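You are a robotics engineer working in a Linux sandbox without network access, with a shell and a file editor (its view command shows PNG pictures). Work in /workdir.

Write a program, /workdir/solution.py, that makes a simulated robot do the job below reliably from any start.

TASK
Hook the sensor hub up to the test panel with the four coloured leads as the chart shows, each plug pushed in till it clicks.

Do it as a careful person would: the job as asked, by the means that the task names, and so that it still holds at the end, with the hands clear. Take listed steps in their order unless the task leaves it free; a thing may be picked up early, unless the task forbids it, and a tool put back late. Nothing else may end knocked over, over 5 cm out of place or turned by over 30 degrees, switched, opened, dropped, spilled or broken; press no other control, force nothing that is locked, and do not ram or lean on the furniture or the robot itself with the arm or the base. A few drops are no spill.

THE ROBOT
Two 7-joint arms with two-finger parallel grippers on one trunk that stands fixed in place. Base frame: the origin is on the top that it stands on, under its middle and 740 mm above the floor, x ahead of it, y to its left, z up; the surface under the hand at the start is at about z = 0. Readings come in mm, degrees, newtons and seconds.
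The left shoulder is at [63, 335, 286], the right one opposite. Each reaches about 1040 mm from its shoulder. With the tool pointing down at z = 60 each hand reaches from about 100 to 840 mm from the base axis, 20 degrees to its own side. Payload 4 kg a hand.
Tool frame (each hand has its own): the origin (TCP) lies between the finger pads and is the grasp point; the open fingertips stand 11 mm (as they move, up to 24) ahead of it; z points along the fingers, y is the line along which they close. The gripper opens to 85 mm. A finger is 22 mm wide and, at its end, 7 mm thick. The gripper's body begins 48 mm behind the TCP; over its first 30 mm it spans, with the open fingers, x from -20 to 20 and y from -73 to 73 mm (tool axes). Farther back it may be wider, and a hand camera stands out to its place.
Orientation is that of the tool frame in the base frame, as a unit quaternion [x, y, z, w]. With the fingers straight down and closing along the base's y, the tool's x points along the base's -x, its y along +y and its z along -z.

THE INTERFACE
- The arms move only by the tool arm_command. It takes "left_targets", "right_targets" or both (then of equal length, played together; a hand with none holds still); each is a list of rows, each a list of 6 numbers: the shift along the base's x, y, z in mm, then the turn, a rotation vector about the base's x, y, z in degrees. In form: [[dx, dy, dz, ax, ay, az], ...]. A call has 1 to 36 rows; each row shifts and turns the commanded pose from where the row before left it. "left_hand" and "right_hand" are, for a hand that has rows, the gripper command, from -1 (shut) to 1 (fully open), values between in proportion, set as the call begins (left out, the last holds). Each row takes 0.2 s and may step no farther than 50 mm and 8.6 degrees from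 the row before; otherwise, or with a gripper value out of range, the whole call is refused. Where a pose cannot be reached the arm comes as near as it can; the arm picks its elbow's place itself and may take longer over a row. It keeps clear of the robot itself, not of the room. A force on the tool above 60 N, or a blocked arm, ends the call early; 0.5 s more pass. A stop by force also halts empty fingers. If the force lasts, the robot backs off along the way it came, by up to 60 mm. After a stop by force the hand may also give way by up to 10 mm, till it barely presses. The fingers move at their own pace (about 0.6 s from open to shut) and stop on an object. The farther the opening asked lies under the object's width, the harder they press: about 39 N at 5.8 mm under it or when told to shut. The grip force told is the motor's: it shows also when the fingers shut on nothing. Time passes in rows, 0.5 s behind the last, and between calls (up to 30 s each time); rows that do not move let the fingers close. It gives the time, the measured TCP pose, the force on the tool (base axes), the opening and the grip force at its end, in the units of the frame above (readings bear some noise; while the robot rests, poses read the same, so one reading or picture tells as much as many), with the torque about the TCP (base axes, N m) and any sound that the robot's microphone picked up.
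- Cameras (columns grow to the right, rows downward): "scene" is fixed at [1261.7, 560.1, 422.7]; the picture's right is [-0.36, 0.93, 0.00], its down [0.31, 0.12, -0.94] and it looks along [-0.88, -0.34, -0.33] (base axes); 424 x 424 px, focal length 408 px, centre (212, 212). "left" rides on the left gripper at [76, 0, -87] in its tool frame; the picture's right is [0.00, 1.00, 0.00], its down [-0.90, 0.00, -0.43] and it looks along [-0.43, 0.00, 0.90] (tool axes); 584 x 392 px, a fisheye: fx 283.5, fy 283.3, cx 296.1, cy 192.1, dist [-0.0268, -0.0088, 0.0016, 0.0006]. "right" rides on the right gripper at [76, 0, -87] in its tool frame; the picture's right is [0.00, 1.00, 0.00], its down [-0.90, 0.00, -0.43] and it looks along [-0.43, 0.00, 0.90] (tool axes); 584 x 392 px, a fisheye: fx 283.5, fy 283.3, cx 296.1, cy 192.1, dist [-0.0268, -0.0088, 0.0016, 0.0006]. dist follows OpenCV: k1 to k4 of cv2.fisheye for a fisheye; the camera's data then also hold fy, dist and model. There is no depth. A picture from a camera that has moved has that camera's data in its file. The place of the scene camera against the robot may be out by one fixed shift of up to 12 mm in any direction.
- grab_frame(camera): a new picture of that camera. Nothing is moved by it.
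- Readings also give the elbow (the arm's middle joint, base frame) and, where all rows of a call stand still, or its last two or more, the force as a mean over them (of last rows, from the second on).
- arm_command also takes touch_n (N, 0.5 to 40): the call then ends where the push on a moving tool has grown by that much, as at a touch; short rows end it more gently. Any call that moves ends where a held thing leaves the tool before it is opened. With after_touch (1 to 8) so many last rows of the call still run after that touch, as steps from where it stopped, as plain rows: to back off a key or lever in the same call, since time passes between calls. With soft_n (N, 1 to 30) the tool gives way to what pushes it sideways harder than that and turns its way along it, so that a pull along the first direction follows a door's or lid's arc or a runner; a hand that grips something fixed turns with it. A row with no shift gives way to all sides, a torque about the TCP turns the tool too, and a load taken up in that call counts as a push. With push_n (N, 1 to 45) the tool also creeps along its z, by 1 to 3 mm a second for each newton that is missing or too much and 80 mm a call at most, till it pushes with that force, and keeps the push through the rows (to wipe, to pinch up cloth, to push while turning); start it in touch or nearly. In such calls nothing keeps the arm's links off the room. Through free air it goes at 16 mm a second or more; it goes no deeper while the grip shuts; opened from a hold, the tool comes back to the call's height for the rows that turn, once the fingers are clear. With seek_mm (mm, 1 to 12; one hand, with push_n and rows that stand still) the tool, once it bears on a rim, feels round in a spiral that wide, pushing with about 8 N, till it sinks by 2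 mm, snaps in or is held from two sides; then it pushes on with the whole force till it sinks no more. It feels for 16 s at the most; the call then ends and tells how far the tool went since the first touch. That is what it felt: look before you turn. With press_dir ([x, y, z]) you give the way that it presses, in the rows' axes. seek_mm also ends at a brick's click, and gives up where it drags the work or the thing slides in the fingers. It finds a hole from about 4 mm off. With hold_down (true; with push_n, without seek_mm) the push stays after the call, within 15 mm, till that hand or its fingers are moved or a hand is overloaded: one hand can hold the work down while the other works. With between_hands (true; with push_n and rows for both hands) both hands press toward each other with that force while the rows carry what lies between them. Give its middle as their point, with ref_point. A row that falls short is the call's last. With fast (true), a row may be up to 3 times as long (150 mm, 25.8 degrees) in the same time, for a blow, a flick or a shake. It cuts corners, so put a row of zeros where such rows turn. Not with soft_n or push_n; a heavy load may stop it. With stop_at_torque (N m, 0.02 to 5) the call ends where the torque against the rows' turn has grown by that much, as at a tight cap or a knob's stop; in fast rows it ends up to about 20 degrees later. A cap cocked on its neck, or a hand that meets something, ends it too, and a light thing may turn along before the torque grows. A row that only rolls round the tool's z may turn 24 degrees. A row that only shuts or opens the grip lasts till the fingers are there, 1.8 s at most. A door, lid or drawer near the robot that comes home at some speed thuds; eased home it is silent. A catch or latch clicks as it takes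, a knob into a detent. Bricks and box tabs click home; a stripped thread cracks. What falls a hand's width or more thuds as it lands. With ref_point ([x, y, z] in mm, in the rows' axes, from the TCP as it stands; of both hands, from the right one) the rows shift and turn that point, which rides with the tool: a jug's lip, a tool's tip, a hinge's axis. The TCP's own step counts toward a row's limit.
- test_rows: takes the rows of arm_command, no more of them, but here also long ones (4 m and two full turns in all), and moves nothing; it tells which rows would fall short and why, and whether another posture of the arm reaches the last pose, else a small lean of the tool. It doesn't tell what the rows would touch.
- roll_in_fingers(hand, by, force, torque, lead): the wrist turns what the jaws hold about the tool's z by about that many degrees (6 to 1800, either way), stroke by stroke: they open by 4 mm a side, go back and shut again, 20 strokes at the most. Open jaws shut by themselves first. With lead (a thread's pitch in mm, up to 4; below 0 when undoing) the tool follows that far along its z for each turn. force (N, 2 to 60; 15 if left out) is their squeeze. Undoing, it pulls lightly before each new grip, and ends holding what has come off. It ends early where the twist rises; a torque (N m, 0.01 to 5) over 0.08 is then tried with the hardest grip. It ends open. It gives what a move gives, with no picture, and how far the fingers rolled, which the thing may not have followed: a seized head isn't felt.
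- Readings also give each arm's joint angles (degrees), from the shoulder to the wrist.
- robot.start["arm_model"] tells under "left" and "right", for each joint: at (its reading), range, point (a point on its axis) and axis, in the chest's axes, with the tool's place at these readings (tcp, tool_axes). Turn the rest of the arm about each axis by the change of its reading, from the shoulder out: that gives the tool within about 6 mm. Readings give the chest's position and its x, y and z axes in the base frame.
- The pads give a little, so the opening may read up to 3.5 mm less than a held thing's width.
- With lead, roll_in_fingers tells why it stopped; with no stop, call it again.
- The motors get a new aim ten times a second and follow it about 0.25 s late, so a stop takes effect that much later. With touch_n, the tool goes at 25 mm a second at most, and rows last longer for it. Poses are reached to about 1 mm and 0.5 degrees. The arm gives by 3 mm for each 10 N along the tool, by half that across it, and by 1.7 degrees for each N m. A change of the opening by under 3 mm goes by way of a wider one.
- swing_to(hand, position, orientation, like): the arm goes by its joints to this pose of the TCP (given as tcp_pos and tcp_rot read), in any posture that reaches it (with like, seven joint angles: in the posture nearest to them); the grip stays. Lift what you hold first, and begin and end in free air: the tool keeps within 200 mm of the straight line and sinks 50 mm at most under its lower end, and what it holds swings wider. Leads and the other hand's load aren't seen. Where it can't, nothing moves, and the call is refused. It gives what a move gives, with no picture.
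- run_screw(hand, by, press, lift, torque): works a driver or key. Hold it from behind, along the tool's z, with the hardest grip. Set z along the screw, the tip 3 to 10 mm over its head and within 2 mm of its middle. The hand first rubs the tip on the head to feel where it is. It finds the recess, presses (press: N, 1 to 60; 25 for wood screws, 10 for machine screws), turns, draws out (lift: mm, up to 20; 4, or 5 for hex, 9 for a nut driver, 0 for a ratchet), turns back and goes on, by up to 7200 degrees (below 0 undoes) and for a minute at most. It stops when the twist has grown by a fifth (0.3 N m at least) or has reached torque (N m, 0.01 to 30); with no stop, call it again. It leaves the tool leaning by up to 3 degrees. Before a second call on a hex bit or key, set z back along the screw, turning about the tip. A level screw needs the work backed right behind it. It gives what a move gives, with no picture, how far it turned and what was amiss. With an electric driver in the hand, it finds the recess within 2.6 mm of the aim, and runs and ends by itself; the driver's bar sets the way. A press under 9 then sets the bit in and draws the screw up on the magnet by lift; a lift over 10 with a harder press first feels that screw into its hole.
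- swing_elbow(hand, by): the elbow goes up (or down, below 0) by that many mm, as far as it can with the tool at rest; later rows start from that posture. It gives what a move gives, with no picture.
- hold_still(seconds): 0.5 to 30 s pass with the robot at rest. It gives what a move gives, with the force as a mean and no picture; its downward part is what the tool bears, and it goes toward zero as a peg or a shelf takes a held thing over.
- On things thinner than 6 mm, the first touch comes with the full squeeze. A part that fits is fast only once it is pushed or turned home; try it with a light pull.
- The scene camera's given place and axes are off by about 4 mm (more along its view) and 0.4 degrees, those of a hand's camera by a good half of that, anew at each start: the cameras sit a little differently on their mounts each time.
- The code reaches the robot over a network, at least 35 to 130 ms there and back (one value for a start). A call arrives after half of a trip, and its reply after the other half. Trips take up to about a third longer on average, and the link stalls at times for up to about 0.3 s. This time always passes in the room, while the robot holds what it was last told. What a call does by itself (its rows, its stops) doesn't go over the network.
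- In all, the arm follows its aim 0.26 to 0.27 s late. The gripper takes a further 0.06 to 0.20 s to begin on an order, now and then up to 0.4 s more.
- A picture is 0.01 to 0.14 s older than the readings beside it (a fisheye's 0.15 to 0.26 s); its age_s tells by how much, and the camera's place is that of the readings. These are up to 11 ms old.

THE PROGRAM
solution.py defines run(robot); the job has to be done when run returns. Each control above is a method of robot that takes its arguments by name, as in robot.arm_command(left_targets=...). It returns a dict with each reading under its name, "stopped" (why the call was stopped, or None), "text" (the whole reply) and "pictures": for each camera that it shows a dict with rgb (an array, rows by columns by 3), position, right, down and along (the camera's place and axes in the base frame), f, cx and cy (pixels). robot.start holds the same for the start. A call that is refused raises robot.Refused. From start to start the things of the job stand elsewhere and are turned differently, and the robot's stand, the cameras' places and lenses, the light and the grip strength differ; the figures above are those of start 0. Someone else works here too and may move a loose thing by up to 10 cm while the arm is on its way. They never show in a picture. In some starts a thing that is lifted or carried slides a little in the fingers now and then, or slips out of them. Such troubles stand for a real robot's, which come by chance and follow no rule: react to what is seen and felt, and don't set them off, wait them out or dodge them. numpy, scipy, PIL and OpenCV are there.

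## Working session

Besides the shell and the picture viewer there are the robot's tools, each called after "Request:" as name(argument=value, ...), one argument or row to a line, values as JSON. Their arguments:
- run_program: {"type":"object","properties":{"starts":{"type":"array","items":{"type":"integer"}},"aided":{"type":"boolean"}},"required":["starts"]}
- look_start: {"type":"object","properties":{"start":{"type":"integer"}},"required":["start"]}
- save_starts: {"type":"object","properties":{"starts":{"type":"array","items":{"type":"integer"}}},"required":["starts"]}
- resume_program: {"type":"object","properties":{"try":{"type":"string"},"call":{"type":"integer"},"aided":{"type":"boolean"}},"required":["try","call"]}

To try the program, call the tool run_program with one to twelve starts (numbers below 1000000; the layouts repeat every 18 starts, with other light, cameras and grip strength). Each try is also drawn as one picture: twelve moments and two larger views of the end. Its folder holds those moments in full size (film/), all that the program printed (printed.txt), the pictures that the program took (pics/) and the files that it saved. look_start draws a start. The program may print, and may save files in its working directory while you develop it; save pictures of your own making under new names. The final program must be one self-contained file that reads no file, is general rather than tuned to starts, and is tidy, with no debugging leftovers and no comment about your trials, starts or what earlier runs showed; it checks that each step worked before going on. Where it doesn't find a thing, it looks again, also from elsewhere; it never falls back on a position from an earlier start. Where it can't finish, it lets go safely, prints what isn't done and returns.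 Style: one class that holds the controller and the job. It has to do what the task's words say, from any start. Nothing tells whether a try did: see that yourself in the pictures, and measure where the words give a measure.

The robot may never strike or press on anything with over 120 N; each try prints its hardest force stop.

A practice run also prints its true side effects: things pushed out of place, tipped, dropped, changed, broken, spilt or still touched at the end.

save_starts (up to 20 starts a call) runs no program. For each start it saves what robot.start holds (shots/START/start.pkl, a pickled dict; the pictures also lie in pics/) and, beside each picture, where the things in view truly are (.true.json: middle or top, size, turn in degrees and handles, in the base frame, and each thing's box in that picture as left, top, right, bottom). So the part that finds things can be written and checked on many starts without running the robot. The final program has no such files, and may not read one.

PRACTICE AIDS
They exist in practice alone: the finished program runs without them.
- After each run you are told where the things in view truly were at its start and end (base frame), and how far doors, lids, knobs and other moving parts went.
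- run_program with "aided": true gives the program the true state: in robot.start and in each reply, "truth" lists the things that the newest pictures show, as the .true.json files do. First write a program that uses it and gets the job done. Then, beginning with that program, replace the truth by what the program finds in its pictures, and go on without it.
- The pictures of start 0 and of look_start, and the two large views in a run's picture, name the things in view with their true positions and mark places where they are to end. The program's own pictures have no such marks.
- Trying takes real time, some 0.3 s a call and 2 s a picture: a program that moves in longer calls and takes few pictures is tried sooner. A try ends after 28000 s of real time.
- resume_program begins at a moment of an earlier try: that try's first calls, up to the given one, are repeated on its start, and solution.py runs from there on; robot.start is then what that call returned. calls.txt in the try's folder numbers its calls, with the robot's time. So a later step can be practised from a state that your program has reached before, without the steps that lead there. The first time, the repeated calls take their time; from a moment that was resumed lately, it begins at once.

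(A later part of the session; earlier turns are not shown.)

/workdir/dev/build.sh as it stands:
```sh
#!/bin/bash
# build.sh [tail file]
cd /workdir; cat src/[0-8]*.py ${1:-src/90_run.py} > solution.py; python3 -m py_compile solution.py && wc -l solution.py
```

```bash
cd /workdir; cat src/50_leads.py src/60_plan.py
```

```text
    # ---------------------------------------------------------------- the leads

    def lead_pixels(self, picture, colour):
        return self.coloured(picture, HUES[colour], 0.42 if colour in ("yellow", "orange") else 0.27, 0.08)

    @staticmethod
    def plug_outline(picture, directions, point, axis):
        """For each ray, how far it is within a plug's coloured part (in pixels), and where along the plug it passes."""
        offset = point - picture["position"]
        stations = np.arange(-44.0, 10.0, 1.0)
        centres = offset + stations[:, None] * axis
        misses = np.sqrt(np.maximum((centres ** 2).sum(-1) - (directions @ centres.T) ** 2, 0))
        inside = (np.interp(stations, PLUG_STATIONS, PLUG_RADII) - misses).max(-1)
        slant = directions @ axis
        sine = np.sqrt(1 - slant ** 2)
        along = (slant * (directions @ offset) - offset @ axis) / sine ** 2
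        aside = np.cross(directions, axis) @ offset / sine
        surface = along - np.sqrt(np.maximum(PLUG_RADIUS ** 2 - aside ** 2, 0)) * slant / sine
        return np.minimum(inside, -surface * sine) * picture["f"] / length(offset), along, aside

    def fit_plug(self, picture, colour, place, guesses, stiffness):
        """Fit a plug's outline to the picture. place turns numbers into the plug's point and axis; the best of
        the guesses is refined and held near by the stiffness. Gives the numbers, and the share that matches."""
        own = self.lead_pixels(picture, colour)
        point, _ = place(guesses[0])
        column, row = project(picture, point).astype(int)
        reach = int(58 * picture["f"] / length(point - picture["position"]))
        window = np.s_[max(row - reach, 0):max(row + reach, 1), max(column - reach, 0):max(column + reach, 1)]
        if own[window].sum() < 12:
            return guesses[0], 0.0
        chroma = (picture["chroma"] * ndimage.binary_dilation(own, iterations=2))[window]
        cover = np.clip(chroma / np.maximum(0.9 * ndimage.maximum_filter(chroma, 5), 0.1), 0, 1)
        hidden = np.any([self.lead_pixels(picture, other)[window] for other in HUES if other != colour], 0)
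        usable = ~ndimage.binary_dilation(hidden)
        pixels = np.moveaxis(np.indices(own.shape)[::-1], 0, -1)[window]
        shuffled = np.random.default_rng(0).permutation(usable.sum())
        directions, cover = rays(picture, pixels[usable][shuffled]), cover[usable][shuffled]

        def near(numbers, every=1):
            _, along, aside = self.plug_outline(picture, directions[::every], *place(numbers))
            return np.flatnonzero((along > -41) & (along < 18) & (abs(aside) < 12)) * every

        def drawn(numbers, chosen):
            return 0.5 + 0.5 * np.tanh(self.plug_outline(picture, directions[chosen], *place(numbers))[0])

        def match(numbers, every=1):
            chosen = near(numbers, every)
            model = drawn(numbers, chosen)
            return np.minimum(model, cover[chosen]).sum() / (np.maximum(model, cover[chosen]).sum() + 1e-6)

        guess = max(guesses, key=lambda g: match(g, len(cover) // 2500 + 1))
        change = np.zeros(len(guess))
        for _ in range(2):
            chosen = near(guess + change)
            change = optimize.least_squares(lambda x: np.r_[drawn(guess + x, chosen) - cover[chosen], x * stiffness],
                                            change, max_nfev=15, xtol=1e-3).x
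        return guess + change, match(guess + change)

    def see_leads(self, picture):
        """Per colour, the loose plugs that the picture shows on the table and the points of the cable."""
        bench = self.bench()
        open_view = np.ones(picture["grey"].shape, np.uint8)
        for socket in self.sockets:
            if socket["filled"]:
                mouth, way = self.mouth(socket)
                for point in mouth - np.arange(10, 56, 4)[:, None] * way:
                    radius = 11 * picture["f"] / length(point - picture["position"])
                    cv2.circle(open_view, tuple(project(picture, point).astype(int)), int(radius), 0, -1)
        leads, thinnest = {}, int(1 + 1.6 * picture["f"] / picture["position"][2])
        for colour in HUES:
            own = ndimage.binary_opening(self.lead_pixels(picture, colour), np.ones((thinnest, thinnest)))
            patches, _ = ndimage.label(own, np.ones((3, 3)))
            own &= (np.bincount(patches.ravel()) >= 14)[patches] & (open_view > 0)
            pixels = np.argwhere(own)[:, ::-1]
            points = at_height(picture, pixels, CABLE_RADIUS + 0.5)
            right, out, _ = self.box_frame(bench, points).T
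            sight = points - picture["position"]
            keep = (out > -80) & (out < 520) & (abs(right) < 620) & (length(sight) < -2.4 * sight[:, 2])
            keep &= self.gap_to_fixtures(points) > 0
            own[tuple(pixels[~keep].T[::-1])] = False
            _, cell, size = np.unique(points[keep, :2] // 3, axis=0, return_inverse=True, return_counts=True)
            cable = np.array([np.bincount(cell.ravel(), values) / size for values in points[keep].T]).T
            leads[colour] = {"plugs": self.find_plugs(picture, colour, own), "cable": cable.reshape(-1, 3)}
        return leads

    def find_plugs(self, picture, colour, own):
        """Plugs at the thick places of a lead."""
        crossing = np.any([self.lead_pixels(picture, other) for other in HUES if other != colour], 0)
        bridged = ndimage.binary_closing(own, np.ones((3, 3)), int(900 / picture["position"][2]) + 1) & ndimage.binary_dilation(crossing)
        depth = cv2.distanceTransform((own | bridged).astype(np.uint8), cv2.DIST_L2, cv2.DIST_MASK_PRECISE)
        pixels = np.argwhere(depth > 1.9)
        points = at_height(picture, pixels[:, ::-1], PLUG_RADIUS)
        widths = (2 * depth[tuple(pixels.T)] - 1) * length(points - picture["position"]) / picture["f"]
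        plugs = []
        for _ in range(5):
            if not len(widths) or widths.max() < 11:
                break
            around = length(points - points[widths.argmax()]) < 14
            middle = points[around & (widths > 0.75 * widths.max())].mean(0)
            guesses = np.array([np.r_[(middle + 11 * unit(heading))[:2], heading] for heading in np.arange(0.0, 360.0, 20.0)])
            fits = [self.fit_plug(picture, colour, lambda g: (np.r_[g[:2], PLUG_RADIUS], unit(g[2])), half, 0.01)
                    for half in np.split(guesses, 2)]
            (x, y, heading), match = max(fits, key=lambda fit: fit[1])
            point = np.array([x, y, PLUG_RADIUS])
            collar, nose = [sample(picture, picture["grey"], sheet(point + along * unit(heading), unit(heading), unit(heading + 90), *size, 1.0), 1.0)
                            for along, size in ((7, (8, 10)), (21, (6, 6)))]
            dark_nose = np.percentile(nose, 30) < 0.35 * np.percentile(collar, 80)
            if match > (0.66 if dark_nose else 0.82) and all(length(point - plug["point"]) > 18 for plug in plugs):
                plugs.append({"colour": colour, "point": point, "heading": heading, "match": match,
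                              "range": length(point - picture["position"])})
            apart = length(points - middle) > 19
            points, widths = points[apart], widths[apart]
        return plugs

    def closeness(self, picture, points):
        """How well a hand camera's picture shows points on the table; 0 for those that are hidden or out of it."""
        (column, row), sight = project(picture, points).T, points - picture["position"]
        lines = points[:, None] - sight[:, None] * np.linspace(0.08, 0.9, 22)[:, None]
        shown = (abs(column - picture["cx"]) < 260) & (row > 0) & (row < 215) & (length(sight) < -2.4 * sight[:, 2])
        return (shown & (self.gap_to_fixtures(lines).min(-1) > 0)) / length(sight)

    def look_at_leads(self, skip):
        """Look down on each half of the bench; skip leaves out so many of the best places to look from."""
        bench, pictures = self.bench(), []
        working = min(HANDS, key=self.parked)
        first = 1 if self.box_frame(bench, self.pose(working)[:3])[0] > 0 else -1
        for side in (first, -first):
            points = self.lattice(bench, side * np.array([30, 140, 270, 420]), (20, 170, 320), (PLUG_RADIUS,))
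            places = self.lattice(bench, side * np.arange(110, 331, 40), range(80, 301, 40), (300, 360))
            pictures += self.views(points, UP, places, 1, skip)
        self.leads = {colour: {"plugs": [], "cable": np.zeros((0, 3))} for colour in HUES}
        for k, picture in enumerate(pictures):
            for colour, seen in self.see_leads(picture).items():
                closeness = np.array([self.closeness(other, seen["cable"]) for other in pictures])
                lead = self.leads[colour]
                lead["plugs"] += seen["plugs"]
                lead["cable"] = np.r_[lead["cable"], seen["cable"][closeness[k] == closeness.max(0)]]
        for colour, lead in self.leads.items():
            plugs = []
            for plug in sorted(lead["plugs"], key=lambda plug: plug["range"] / 3000 - plug["match"]):
                if all(length(plug["point"] - other["point"]) > 35 for other in plugs):
                    plugs.append(plug)
            lead["plugs"] = plugs[:len(self.open_sockets(colour))]

    @staticmethod
    def find_again(thing, leads):
        """The plug, or the piece of cable, that lies nearest to where one was seen before; None if there is none."""
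        lead = leads[thing["colour"]]
        if "match" in thing:
            near = [plug for plug in lead["plugs"] if length(plug["point"] - thing["point"]) < 130]
            return min(near, key=lambda plug: length(plug["point"] - thing["point"]), default=None)
        distances = length(lead["cable"] - thing["point"])
        if distances.min(initial=np.inf) > 30:
            return None
        piece = lead["cable"][length(lead["cable"] - lead["cable"][distances.argmin()]) < 15]
        return dict(thing, point=piece.mean(0), heading=heading_of(np.linalg.svd(piece - piece.mean(0))[2][0]))

    def trace(self, colour):
        """Evenly spaced points along a lead, from one end of what was seen of it to the other."""
        points = self.leads[colour]["cable"]
        if len(points) < 30:
            return points[:0]
        tree = cKDTree(points)
        links = csgraph.minimum_spanning_tree(tree.sparse_distance_matrix(tree, 130.0))
        _, parts = csgraph.connected_components(links, directed=False)
        path = [np.flatnonzero(parts == np.bincount(parts).argmax())[0]]
        for _ in range(2):
            distances, previous = csgraph.dijkstra(links, directed=False, indices=path[0], return_predecessors=True)
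            path = [np.where(np.isfinite(distances), distances, -1).argmax()]
        while previous[path[-1]] >= 0:
            path.append(previous[path[-1]])
        line = ndimage.gaussian_filter1d(points[path], 2.5, axis=0, mode="nearest")
        along = np.r_[0, np.cumsum(length(np.diff(line, axis=0)))]
        return np.array([np.interp(np.arange(0, along[-1], TRACE_STEP), along, values) for values in line.T]).T

    # ---------------------------------------------------------------- choosing the next step

    def open_sockets(self, colour):
        """The empty sockets that take a colour, from left to right."""
        sockets = [socket for socket in self.sockets if socket["colour"] == colour and not socket["filled"]]
        return sorted(sockets, key=self.side_of)

    def side_of(self, socket):
        return np.sign(self.box_frame(self.bench(), self.mouth(socket)[0])[0])

    def socket_for(self, plug):
        """The socket that a plug goes into: while there are two, the one on its own side of the lead."""
        offset = plug["point"] - np.r_[self.leads[plug["colour"]]["cable"], [plug["point"] - unit(plug["heading"])]].mean(0)
        return self.open_sockets(plug["colour"])[-1 if offset @ unit(self.bench()["heading"] - 90) > 0 else 0]

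    @staticmethod
    def other_leads(colour, leads):
        """Points on the other leads' cables, and points along their plugs' axes."""
        others = [lead for other, lead in leads.items() if other != colour]
        plugs = [plug["point"] + along * unit(plug["heading"]) for lead in others for plug in lead["plugs"]
                 for along in range(-20, 21, 5)]
        return np.concatenate([lead["cable"] for lead in others]), np.reshape(plugs, (-1, 3))

    def crowding(self, thing, point, leads):
        """Whether another cable lies where the fingers would shut, and whether they can't get at the thing at all."""
        cables, plugs = self.other_leads(thing["colour"], leads)
        frame = np.array([unit(thing["heading"]), unit(thing["heading"] + 90)]).T
        sweep = np.array([FINGER_WIDTH / 2 + 2, GRASP_OPENING / 2 + FINGER_THICKNESS + 2])
        crowded = (abs((cables - point) @ frame) < sweep).all(1).sum() > 1
        covered = (abs((cables - thing["point"]) @ frame) < (24, 4)).all(1).sum() > 1
        return crowded, covered or (abs((plugs - point) @ frame) < sweep + PLUG_RADIUS).all(1).any()

    @staticmethod
    def grasp_pose(point, angles, gap):
        """The pose with those angles that has the fingers on either side of the point, their tips that far over the table."""
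        pose = np.r_[point, angles]
        axes = tool_axes(pose)
        height = gap + abs(axes[2]) @ (FINGER_WIDTH / 2, GRASP_OPENING / 2 + FINGER_THICKNESS, FINGER_TIP)
        return at_level(pose, height)

    def strain(self, hand, poses):
        """A cost for poses near the arm's limits or near things; infinite for those out of the question."""
        reach, gap = self.reach_margin(hand, poses).min(), self.clearance(hand, poses, GRASP_OPENING, False).min()
        if reach < 3 or gap < 4:
            return np.inf
        return np.clip((25 - self.reach_margin(hand, poses, 0.0).min()) / 25, 0, 2) + max(12 - gap, 0) / 8

    def grasps(self, thing, leads, slides=(-10, -3, -15, -24, 6)):
        """Ways to take hold of a plug, or of a cable at a point, from either side, each with its cost."""
        plug = "match" in thing
        for slide in slides if plug else (0,):
            point = thing["point"] + slide * unit(thing["heading"])
            crowded, blocked = self.crowding(thing, point, leads)
            blocked = blocked or (crowded and not plug)
            gap, rolls = OVER_CABLES if crowded and plug else ON_TABLE, (0, 12, -12) if plug and not crowded else (0,)
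            for hand, reverse, pitch, roll in itertools.product(HANDS, (0, 180), (0, 15, -15), rolls):
                for pose in self.windings(hand, self.grasp_pose(point, (thing["heading"] + reverse, pitch, roll), gap)):
                    cost = (self.strain(hand, np.array([pose, at_level(pose, HOVER)])) + 3.5 * crowded + 8 * blocked
                            + 0.7 * (plug and slide != -10) + abs(pitch) / 20 + abs(roll) / 8 + reverse / 600
                            + 0.4 * self.parked(hand) + self.past_failures(hand, pose))
                    if np.isfinite(cost):
                        yield {"cost": cost, "thing": thing, "hand": hand, "pose": pose, "gap": gap, "blocked": blocked}

    def past_failures(self, hand, pose):
        """A cost for grasping where, and more for grasping as, it came to nothing before."""
        return sum(2.5 + 2.5 * (failure["hand"] == hand and abs(failure["pose"][3] - pose[3]) < 45)
                   for failure in self.failures if length(failure["pose"][:2] - pose[:2]) < 35)

    @staticmethod
    def hold_on(plug, pose):
        """How a plug on the table sits in fingers that shut on it at the pose."""
        axes = tool_axes(pose)
        point, axis = (plug["point"] - pose[:3]) @ axes, unit(plug["heading"]) @ axes
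        return np.array([point[0], point[2], np.degrees(np.arctan2(axis[2], -axis[0]))])

    def before(self, socket, hold, heading, distance, nose_up=NOSE_UP[0]):
        """The pose, of about that heading, in which a held plug points at the socket with its nose that far off."""
        mouth, way = self.mouth(socket)
        point, axis = self.in_tool(hold)
        pitch = nearest_turn(2 * hold[2]) / 2 - nose_up * np.sign(axis[0])
        pose = np.r_[mouth, heading + nearest_turn(2 * (heading_of(way) - heading)) / 2, pitch, 0.0]
        pose[:3] -= distance * way + tool_axes(pose) @ (point + NOSE_END * axis)
        return pose

    def insertions(self, plug, socket, leads):
        """Ways to bring a plug into its socket, turning it so that the lead makes no loop, each with its cost."""
        turn = nearest_turn(self.boxes[socket["box"]]["heading"] - plug["heading"], 90 * self.side_of(socket))
        for grasp in self.grasps(plug, leads, (-10, -3, -15)):
            hand, heading, hold = grasp["hand"], grasp["pose"][3] + turn, self.hold_on(plug, grasp["pose"])
            poses = np.array([self.before(socket, hold, heading, 30), self.before(socket, hold, heading, -SEATED, 2.0)])
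            cost = grasp["cost"] + self.strain(hand, poses)
            if np.isfinite(cost):
                yield dict(grasp, cost=cost, socket=socket, goal=np.r_[poses[0, :2], CARRY, poses[0, 3:]])

    def transfers(self, thing, place, leads):
        """Ways to take a plug, or a point of a cable, to a place on the table, each with its cost."""
        for grasp in self.grasps(thing, leads):
            goal = np.r_[grasp["pose"][:2] + (place - thing["point"])[:2], grasp["pose"][2:]]
            cost = grasp["cost"] + self.strain(grasp["hand"], np.array([goal, at_level(goal, CARRY)]))
            if np.isfinite(cost):
                yield dict(grasp, cost=cost, place=place, goal=at_level(goal, CARRY))

    def roominess(self, socket, points):
        """How well a plug would lie at the points, up to 1: clear of things, and in reach of an arm that gets to the socket."""
        def reach(hand, places):
            poses = np.c_[places, heading_of(places - self.shoulder[hand]) + 180, np.zeros((len(places), 2))]
            return self.reach_margin(hand, poses)

        mouth, way = self.mouth(socket)
        reaches = [reach(hand, points + 20 * UP) for hand in HANDS if reach(hand, np.array([mouth - 66 * way]))[0] > 3]
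        others = np.concatenate([*self.other_leads(socket["colour"], self.leads), [mouth]])
        right, out, _ = self.box_frame(self.bench(), points).T
        return np.min([np.max(reaches or [np.zeros(len(points))], 0) / 60, (self.gap_to_fixtures(points + 60 * UP) - 40) / 80,
                       (self.gap_to_fixtures(points + 270 * UP) - 35) / 40, (out - 30) / 60, (330 - out) / 60, (460 - abs(right)) / 60,
                       0.2 + cKDTree(others).query(points)[0] / 55, np.ones(len(points))], 0)

    def line_from_end(self, socket):
        """Points along a lead from its end that is meant for the socket, and where it leaves a plug that is in."""
        line, anchor = self.trace(socket["colour"]), None
        outward = self.side_of(socket) * self.box_frame(self.bench(), line)[:, 0]
        for other in self.sockets:
            if other["colour"] == socket["colour"] and other["filled"]:
                mouth, way = self.mouth(other)
                anchor = mouth - 50 * way
                outward = length(line - anchor)
        return (line[::-1] if len(line) and outward[0] < outward[-1] else line), anchor

    def cheapest_pull(self, socket, plugs):
        """The best way to pull the end of a lead that is meant for the socket to a better place, if there is any."""
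        colour, (line, anchor) = socket["colour"], self.line_from_end(socket)
        things = [(0.0, plug) for plug in plugs]
        if len(line) > 8:
            seen, headings = cKDTree(self.leads[colour]["cable"]).query(line)[0] < 4, heading_of(np.gradient(line, axis=0))
            things += [(k * TRACE_STEP, {"colour": colour, "point": line[k], "heading": headings[k]})
                       for k in range(4, len(line) - (4 if anchor is None else 7)) if seen[k - 1:k + 2].all()]
        shifts = np.concatenate([distance * unit(np.arange(0.0, 360.0, 22.5)) for distance in (60, 100, 150, 210)])
        best = {"cost": np.inf}
        for along, thing in things:
            if next(self.grasps(thing, self.leads), None) is None:
                continue
            tail, places = line[0] - thing["point"] if along else np.zeros(3), thing["point"] + shifts
            trailing = np.tile(thing["point"] + tail, (len(shifts), 1))
            for share in np.linspace(0, 1, 12):
                offset = trailing - (thing["point"] + share * shifts)
                trailing -= offset * np.maximum(1 - length(tail) / (length(offset) + 1e-9), 0)[:, None]
            stiffness = 1 / (1 + (along / 70) ** 2)
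            room = stiffness * self.roominess(socket, places + tail) + (1 - stiffness) * self.roominess(socket, trailing)
            costs, out = 6 * (1 - room) + length(shifts) / 200 + along / 150, self.box_frame(self.bench(), places)[:, 1]
            costs[(out < 50) | (out > 300)] = np.inf
            if anchor is not None:
                costs[length(places - anchor) > max(LEAD_LENGTH - along - 100, length(thing["point"] - anchor))] = np.inf
            for k in np.argsort(costs)[:12]:
                if costs[k] < best["cost"]:
                    options = [dict(option, cost=option["cost"] + costs[k], socket=socket)
                               for option in self.transfers(thing, places[k], self.leads)]
                    best = min([best, *options], key=lambda option: option["cost"])
        return best

    def next_step(self):
        """What to do next, or None. The ends nearest the middle go first, before other leads come to lie on them."""
        ranked = []
        for socket in self.sockets:
            if socket["filled"]:
                continue
            plugs = [plug for plug in self.leads[socket["colour"]]["plugs"] if self.socket_for(plug) is socket]
            options = [option for plug in plugs for option in self.insertions(plug, socket, self.leads)]
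            step = min(options, key=lambda option: option["cost"], default={"cost": np.inf})
            if step["cost"] > DEAR:
                pull = self.cheapest_pull(socket, plugs)
                step = pull if np.isfinite(pull["cost"]) else step
            if np.isfinite(step["cost"]):
                end = plugs[0]["point"] if plugs else self.line_from_end(socket)[0][0]
                remoteness = length(self.box_frame(self.bench(), end) * (1, 0.7, 0))
                urgency = 5 * ("place" in step) if plugs else -5
                ranked.append((remoteness / 30 + step["cost"] / 2 - urgency + 1.5 * socket["tries"], step))
        return min(ranked, key=lambda entry: entry[0], default=(0, None))[1]
```

```bash
cd /workdir; cat src/70_work.py; ls runs
```

```text
    # ---------------------------------------------------------------- handling a lead

    def come_down(self, hand, pose, beyond):
        """Lower the hand to the pose and that much farther, unless it touches first; gives the height left to the pose."""
        above = at_level(pose, self.pose(hand)[2])
        if self.move(hand, above) and not self.move(hand, above, at_level(pose, pose[2] - beyond), stride=3.5, touch_n=TOUCH):
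            self.command(hand, [[0, 0, 1.0, 0, 0, 0]])
        return self.pose(hand)[2] - pose[2]

    def pinch(self, grasp):
        """From above it, shut the fingers on a plug or a cable; true if they hold just that."""
        hand, gap = grasp["hand"], grasp["gap"]
        highest, thinnest, thickest = (14.0, 13.0, 18.0) if "match" in grasp["thing"] else (6.0, 1.5, 6.0)
        tips = gap + self.come_down(hand, grasp["pose"], 4.0 if gap == ON_TABLE else 0.0)
        if tips < highest and thinnest < self.grip(hand, 0.0) < thickest:
            return True
        self.let_go(hand)
        return False

    def let_go(self, hand):
        """Open the fingers and take them straight up."""
        self.hold[hand] = None
        self.grip(hand, GRASP_OPENING)
        self.move(hand, at_level(self.pose(hand), max(self.pose(hand)[2], CLEAR)))

    def holding(self, hand):
        return self.opening[hand] == 0 and self.now[hand + "_opening"] > 1.5

    def lay_down(self, hand, *poses):
        """Put what the hand holds on the table and let go: under the first of the poses that it gets to, or else near by."""
        pose, bench = self.pose(hand), self.bench()
        back = max(120 - self.box_frame(bench, pose[:3])[1], 0) * unit(bench["heading"])
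        for goal in (*poses, np.r_[pose[:3] - back, pose[3:]]):
            if not self.holding(hand) or self.carry(hand, at_level(goal, CARRY)):
                break
        if self.holding(hand):
            pose = self.pose(hand)
            self.come_down(hand, at_level(pose, self.grasp_pose(pose[:3], pose[3:], ON_TABLE + 3)[2]), 0.0)
        self.let_go(hand)

    def hover(self, step):
        """Go over the thing and choose the grasp anew from close by, following the thing if it has moved; gives the step."""
        for _ in range(4):
            hand, socket = step["hand"], step["socket"]
            if not self.travel(hand, at_level(step["pose"], HOVER), GRASP_OPENING):
                break
            seen, here = self.see_leads(self.photograph(hand)), self.pose(hand)
            thing = self.find_again(step["thing"], seen)
            if thing is None:
                break
            options = self.transfers(thing, step["place"], seen) if "place" in step else self.insertions(thing, socket, seen)
            options = [dict(option, socket=socket) for option in options if step["blocked"] or not option["blocked"]]
            if not options:
                break
            step = min(options, key=lambda option: option["cost"] + (option["hand"] != hand or abs(option["pose"][3] - here[3]) > 60))
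            if step["hand"] == hand and length(step["pose"][:2] - here[:2]) < 25 and abs(step["pose"][3] - here[3]) < 25:
                way = self.route(hand, step["goal"], step["pose"], CARRY)
                last = step["goal"] + np.r_[40 * self.mouth(socket)[1] * ("place" not in step) - 25 * UP, 0, 0, 0]
                if way and self.can_follow(hand, [step["pose"], *way, last]):
                    return step
                break
        self.failures.append(step)
        return None

    def pull(self, step):
        """Take a lead by its plug or its cable and pull it to a better place."""
        if not self.pinch(step):
            return False
        self.lay_down(step["hand"], step["goal"])
        return length(self.pose(step["hand"])[:2] - step["goal"][:2]) < 30

    def see_hold(self, hand, colour):
        """Measure how the plug sits in the fingers, by its edges; tells how clearly they show, up to 1."""
        picture, pose, expected = self.photograph(hand), self.pose(hand), np.r_[self.hold[hand], 0.0]
        own = picture["chroma"] * self.coloured(picture, HUES[colour], 0.12, 0.015)
        tint, shade = 2 * own / (ndimage.maximum_filter(own, 9) + 0.04), np.log(picture["grey"] + 0.03)
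        reverse = abs(expected[2]) > 90

        def clearness(holds):
            axis = unit(180 - holds[:, 2])[:, [0, 2, 1]]
            aside = np.broadcast_to([0.0, -1.0 if reverse else 1.0, 0.0], axis.shape)
            frames = np.stack([axis, aside, np.cross(axis, aside)], 1) @ tool_axes(pose).T
            points = pose[:3] + holds[:, [0, 3, 1]] @ tool_axes(pose).T
            eyes = np.einsum("nij,nj->ni", frames, picture["position"] - points)
            parts = [(tint, contours(eyes, np.c_[PLUG_STATIONS, PLUG_RADII][2:]), 6), (tint, arc(0, PLUG_RADIUS, 55), 2),
                     (shade, arc(COLLAR_END + 0.5, 7.5, 35), 1), (shade, contours(eyes, [(24, NOSE_RADIUS), (18, NOSE_RADIUS)]), 1)]
            return sum(weight / 10 * contrast(picture, layer, points[:, None, None] + edges @ frames[:, None]).mean(-1)
                       for layer, edges, weight in parts)

        def score(holds):
            return clearness(holds) - 0.035 * np.log1p(length((holds - expected) / (3, 3, 6, 2)) ** 2)

        coarse = grid_around(expected - (0, 4.5, 0, 0), (1.5, 1.5, 5, 0), (10, 9, 8, 0))
        stages = [(np.array((0.5, 0.5, 1.5, 0.4)) * scale, 2) for scale in (1, 0.55, 0.3)]
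        fits = np.array([climb(score, guess, *stages) for guess in coarse[np.argsort(-score(coarse))[:5]]])
        best = score(fits).argmax()
        self.hold[hand] = fits[best, :3]
        return clearness(fits)[best]

    def ease_off(self, hand):
        """Give way till the tool bears next to no force, so that the arm won't spring when it is freed."""
        for _ in range(6):
            force = np.array(self.now[hand + "_contact_force"])
            if length(force) < 3.5:
                return
            self.command(hand, [[*(0.3 * force), 0, 0, 0]])

    def push_in(self, hand, socket, heading, nose_up):
        """Feel the held plug's nose into the socket and push; true if it clicked home, else it is drawn back."""
        _, way = self.mouth(socket)
        far, near, home = [self.before(socket, self.hold[hand], heading, distance, nose_up) for distance in (18.0, 4.0, -SEATED)]
        if self.clearance(hand, home, 2 * PLUG_RADIUS) < 0 or not self.can_follow(hand, [far, home]):
            return False
        if not self.move(hand, far, touch_n=TUG):
            return False
        if self.move(hand, near, stride=4.0, touch_n=TUG):
            self.sounds.discard("snap")
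            self.command(hand, [[0.0] * 6] * 3, push_n=8.0, seek_mm=6.0, press_dir=way.tolist())
            self.ease_off(hand)
            for force in PUSHES:
                if "snap" not in self.sounds and self.holding(hand):
                    self.command(hand, [[*(2 * way), 0, 0, 0]] * (force // 3 + 3), touch_n=force)
                    self.ease_off(hand)
            if "snap" in self.sounds and (self.pose(hand) - home)[:3] @ way > -SEATED / 2:
                return True
        self.move(hand, far)
        return False

    def plug_in(self, step):
        """Pick up a plug, carry it to its socket and push it in till it clicks."""
        hand, socket = step["hand"], step["socket"]
        if not self.pinch(step):
            return False
        self.hold[hand] = self.hold_on(step["thing"], self.pose(hand))
        for nose_up in NOSE_UP:
            if not (self.holding(hand) and self.carry(hand, step["goal"])) or self.see_hold(hand, socket["colour"]) < 0.47:
                break
            if self.push_in(hand, socket, step["goal"][3], nose_up):
                socket["filled"] = True
                self.let_go(hand)
                print(f"{socket['colour']} clicked into the {BOX_NAMES[socket['box']]}")
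                return True
        shifts = np.concatenate([distance * unit(np.arange(0.0, 360.0, 45.0)) for distance in (0, 50, 100)])
        room = self.roominess(socket, step["thing"]["point"] + shifts) - length(shifts) / 400
        self.lay_down(hand, step["pose"] + np.r_[shifts[room.argmax()], 0, 0, 0], step["pose"])
        return False

    # ---------------------------------------------------------------- the job

    def inspect(self):
        """Look whether each filled socket holds a plug of its colour, all the way in; any that doesn't counts as empty."""
        self.sounds.discard("pop")
        for index, box in enumerate(self.boxes):
            doubtful = [socket for socket in self.sockets if socket["box"] == index and socket["filled"]]
            places = self.lattice(box, range(-100, 101, 25), (80, 110, 140), (200, 230, 260))
            for picture in self.views(self.lattice(box, (-85, 0, 85), (5, 60), (SOCKET_Z,)), UP, places, 3 * bool(doubtful)):
                doubtful = [socket for socket in doubtful if not self.sits_home(picture, socket)]
                if not doubtful:
                    break
            for socket in doubtful:
                socket["filled"] = False

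    def sits_home(self, picture, socket):
        mouth, way = self.mouth(socket)
        aside = np.cross(way, UP)
        (gap, _), match = self.fit_plug(picture, socket["colour"], lambda g: (mouth - (COLLAR_END + g[0]) * way + g[1] * aside, way),
                                        [np.array([gap, 0.0]) for gap in (0, 4, 8)], 0.01)
        return match > 0.7 and gap < 4

    def work(self):
        """Plug in one end after the other, pulling a lead to a better place where its plug is hard to get at."""
        self.learn_job()
        fruitless = 0
        for _ in range(MOST_STEPS):
            self.look_at_leads(fruitless % 4)
            step, fruitless = self.next_step(), fruitless + 1
            if step:
                step["socket"]["tries"] += 1
                step = self.hover(step)
            if step and not (self.pull if "place" in step else self.plug_in)(step):
                self.failures.append(step)
            elif step and step["socket"]["filled"]:
                self.failures, fruitless = [], 0
            if "pop" in self.sounds or all(socket["filled"] for socket in self.sockets):
                self.inspect()
            if all(socket["filled"] for socket in self.sockets):
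                return

    def finish(self):
        """Let go, take the hands clear and tell how the job stands."""
        for hand in HANDS:
            if self.opening[hand] == 0:
                self.lay_down(hand)
        for hand in sorted(HANDS, key=self.parked):
            self.park(hand)
        missing = [f"{socket['colour']} into the {BOX_NAMES[socket['box']]}" for socket in self.sockets if not socket["filled"]]
        if not self.sockets:
            print("not done: no lead is plugged in")
        else:
            print("not done: " + ", ".join(missing) if missing else "done: all four leads are plugged in at both ends")
002_start0
003_start0
004_start0
006_start0
007_start13
007_start24
007_start3
008_start13
008_start20
008_start26
008_start27
008_start4
008_start5
009_start13
009_start20
009_start26
010_start0
010_start14
011_start0
011_start1
011_start11
011_start12
011_start13
011_start14
011_start16
011_start17
011_start3
011_start4
011_start5
011_start9
012_start1
013_start1
013_start10
013_start12
013_start15
013_start2
013_start5
013_start6
013_start7
013_start8
013_start9
014_start8
015_start8
016_start8
017_start18
017_start19
017_start20
017_start21
017_start22
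017_start24
017_start25
017_start26
017_start28
017_start29
017_start30
017_start33
018_start500021
018_start500026
018_start700025
018_start700027
018_start900003
018_start900004
018_start900008
018_start900011
018_start900013
018_start900014
018_start900016
018_start900017
```

```bash
cd /workdir; sed -i '/faces fit by/d; /print(f"box {index}/d' src/30_boxes.py; grep -n "print(" src/*.py; awk 'length>130 {print FILENAME": "FNR": "length}' src/*.py | wc -l; awk 'length>120' src/*.py | wc -l; dev/build.sh dev/tail.py; cat dev/dg.py; df -h /workdir | tail -1; nproc; python3 -c "
print([ (n, n%18) for n in range(41004,41022)])"
```

```text
src/40_chart.py:52:                    print("from the left, the hub takes", *chart[:4], "and the panel", *chart[4:])
src/70_work.py:141:                print(f"{socket['colour']} clicked into the {BOX_NAMES[socket['box']]}")
src/70_work.py:198:            print("not done: no lead is plugged in")
src/70_work.py:200:            print("not done: " + ", ".join(missing) if missing else "done: all four leads are plugged in at both ends")
src/90_run.py:8:        print("giving up:", trouble)
12
47
1349 solution.py
# digest: dg.py run [first last]
from fake import *
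import re,pickle
def digest(run):
    n=int(run.split('start')[1]); h=make(n%18); h.boxes=boxes(n); b=h.bench()
    L=open(f'/workdir/runs/{run}/log.txt').read().split('\n'); steps=[]; cur=None; pic=0
    bc=lambda s:'%d,%d'%tuple(h.box_frame(b,np.array(eval(s)))[:2])
    for l in L:
        w=l.split()
        if len(w)<3: continue
        k=w[2]
        if k=='PIC':
            pic=int(w[3])
            if w[4]=='hover' and cur is not None: cur.append(f'h{pic}')
        elif k=='next_step':
            cur=[f'{float(w[0]):.0f}{w[1]} p{pic}']; steps.append(cur)
            if 'None' in l[:40]: cur.append('NONE'); continue
            cur.append(re.search(r'thing:{colour:(\w)',l)[1]+('P' if 'match:' in l else 'c')+re.search(r'socket:{box:(\d)',l)[1]+'('+bc(re.search(r'point:(\[.*?\])',l)[1])+')')
            m=re.search(r'place:(\[.*?\])',l)
            if m: cur.append('>('+bc(m[1])+')')
            p=eval(re.search(r'pose:(\[.*?\])',l)[1])
            cur.append(re.search(r'hand:(\w)',l)[1]+'%.1f'%float(re.search(r'cost:([\d.]+)',l)[1])+(f'/{p[4]:.0f}/{p[5]:.0f}' if p[4] or p[5] else ''))
        elif cur is None: continue
        elif k=='hover':
            cur.append('NOHOVER' if '-> None' in l else 'c'+re.search(r'cost:([\d.]+)',l)[1][:-1])
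        elif k=='route': cur.append('noroute')
        elif k=='can_follow': cur.append('cantfollow')
        elif k=='twisted': cur.append('twisted')
        elif k=='park': cur.append('NOPARK')
        elif k=='arrived': cur.append('notarrived')
        elif k=='come_down': cur.append('d%.0f'%float(w[4]))
        elif k=='pinch' and w[4]=='False': cur.append('NOPINCH')
        elif k=='carry': cur.append('CARRY!')
        elif k=='see_hold': cur.append(f's{pic}:'+w[6][1:]+str([round(x) for x in eval(re.search(r'(\[.*?\])',l)[1])]).replace(' ',''))
        elif k=='push_in': cur.append('IN' if w[4]=='True' else 'MISS')
        elif k=='pull': cur.append('pulled' if w[4]=='True' else 'NOPULL')
        elif k=='CMD':
            m=re.search(r'heard:(.*?)}',l)
            if m and 'snap' not in m[1]: cur.append('['+m[1][:20]+']')
            m=re.search(r'\] (?!None)([a-zA-Z].{10,40})',l)
            if m and "it sank" not in l and "as was" not in l and "much as w" not in l: cur.append("<"+l.split("stopped")[1][22:70]+">" if "stopped" in l else "")
        elif k=='fit' and float(l.split(',')[-1].strip(') '))<0.7: cur.append('INSP'+w[3][0]+l.split('(')[-1])
    return steps
if __name__=='__main__':
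    for run in sys.argv[1].split(','):
        S=digest(run); print('==',run,len(S)); a,z=(int(x) for x in sys.argv[2:4]) if len(sys.argv)>2 else (0,99)
        for i,s in enumerate(S):
            if a<=i<=z and not (s[-1]=='IN' and len(s)<9 and len(sys.argv)<=2): print(i,' '.join(s))
/dev/vda        252G  2.4G   79G   3% /
2
[(41004, 0), (41005, 1), (41006, 2), (41007, 3), (41008, 4), (41009, 5), (41010, 6), (41011, 7), (41012, 8), (41013, 9), (41014, 10), (41015, 11), (41016, 12), (41017, 13), (41018, 14), (41019, 15), (41020, 16), (41021, 17)]
```

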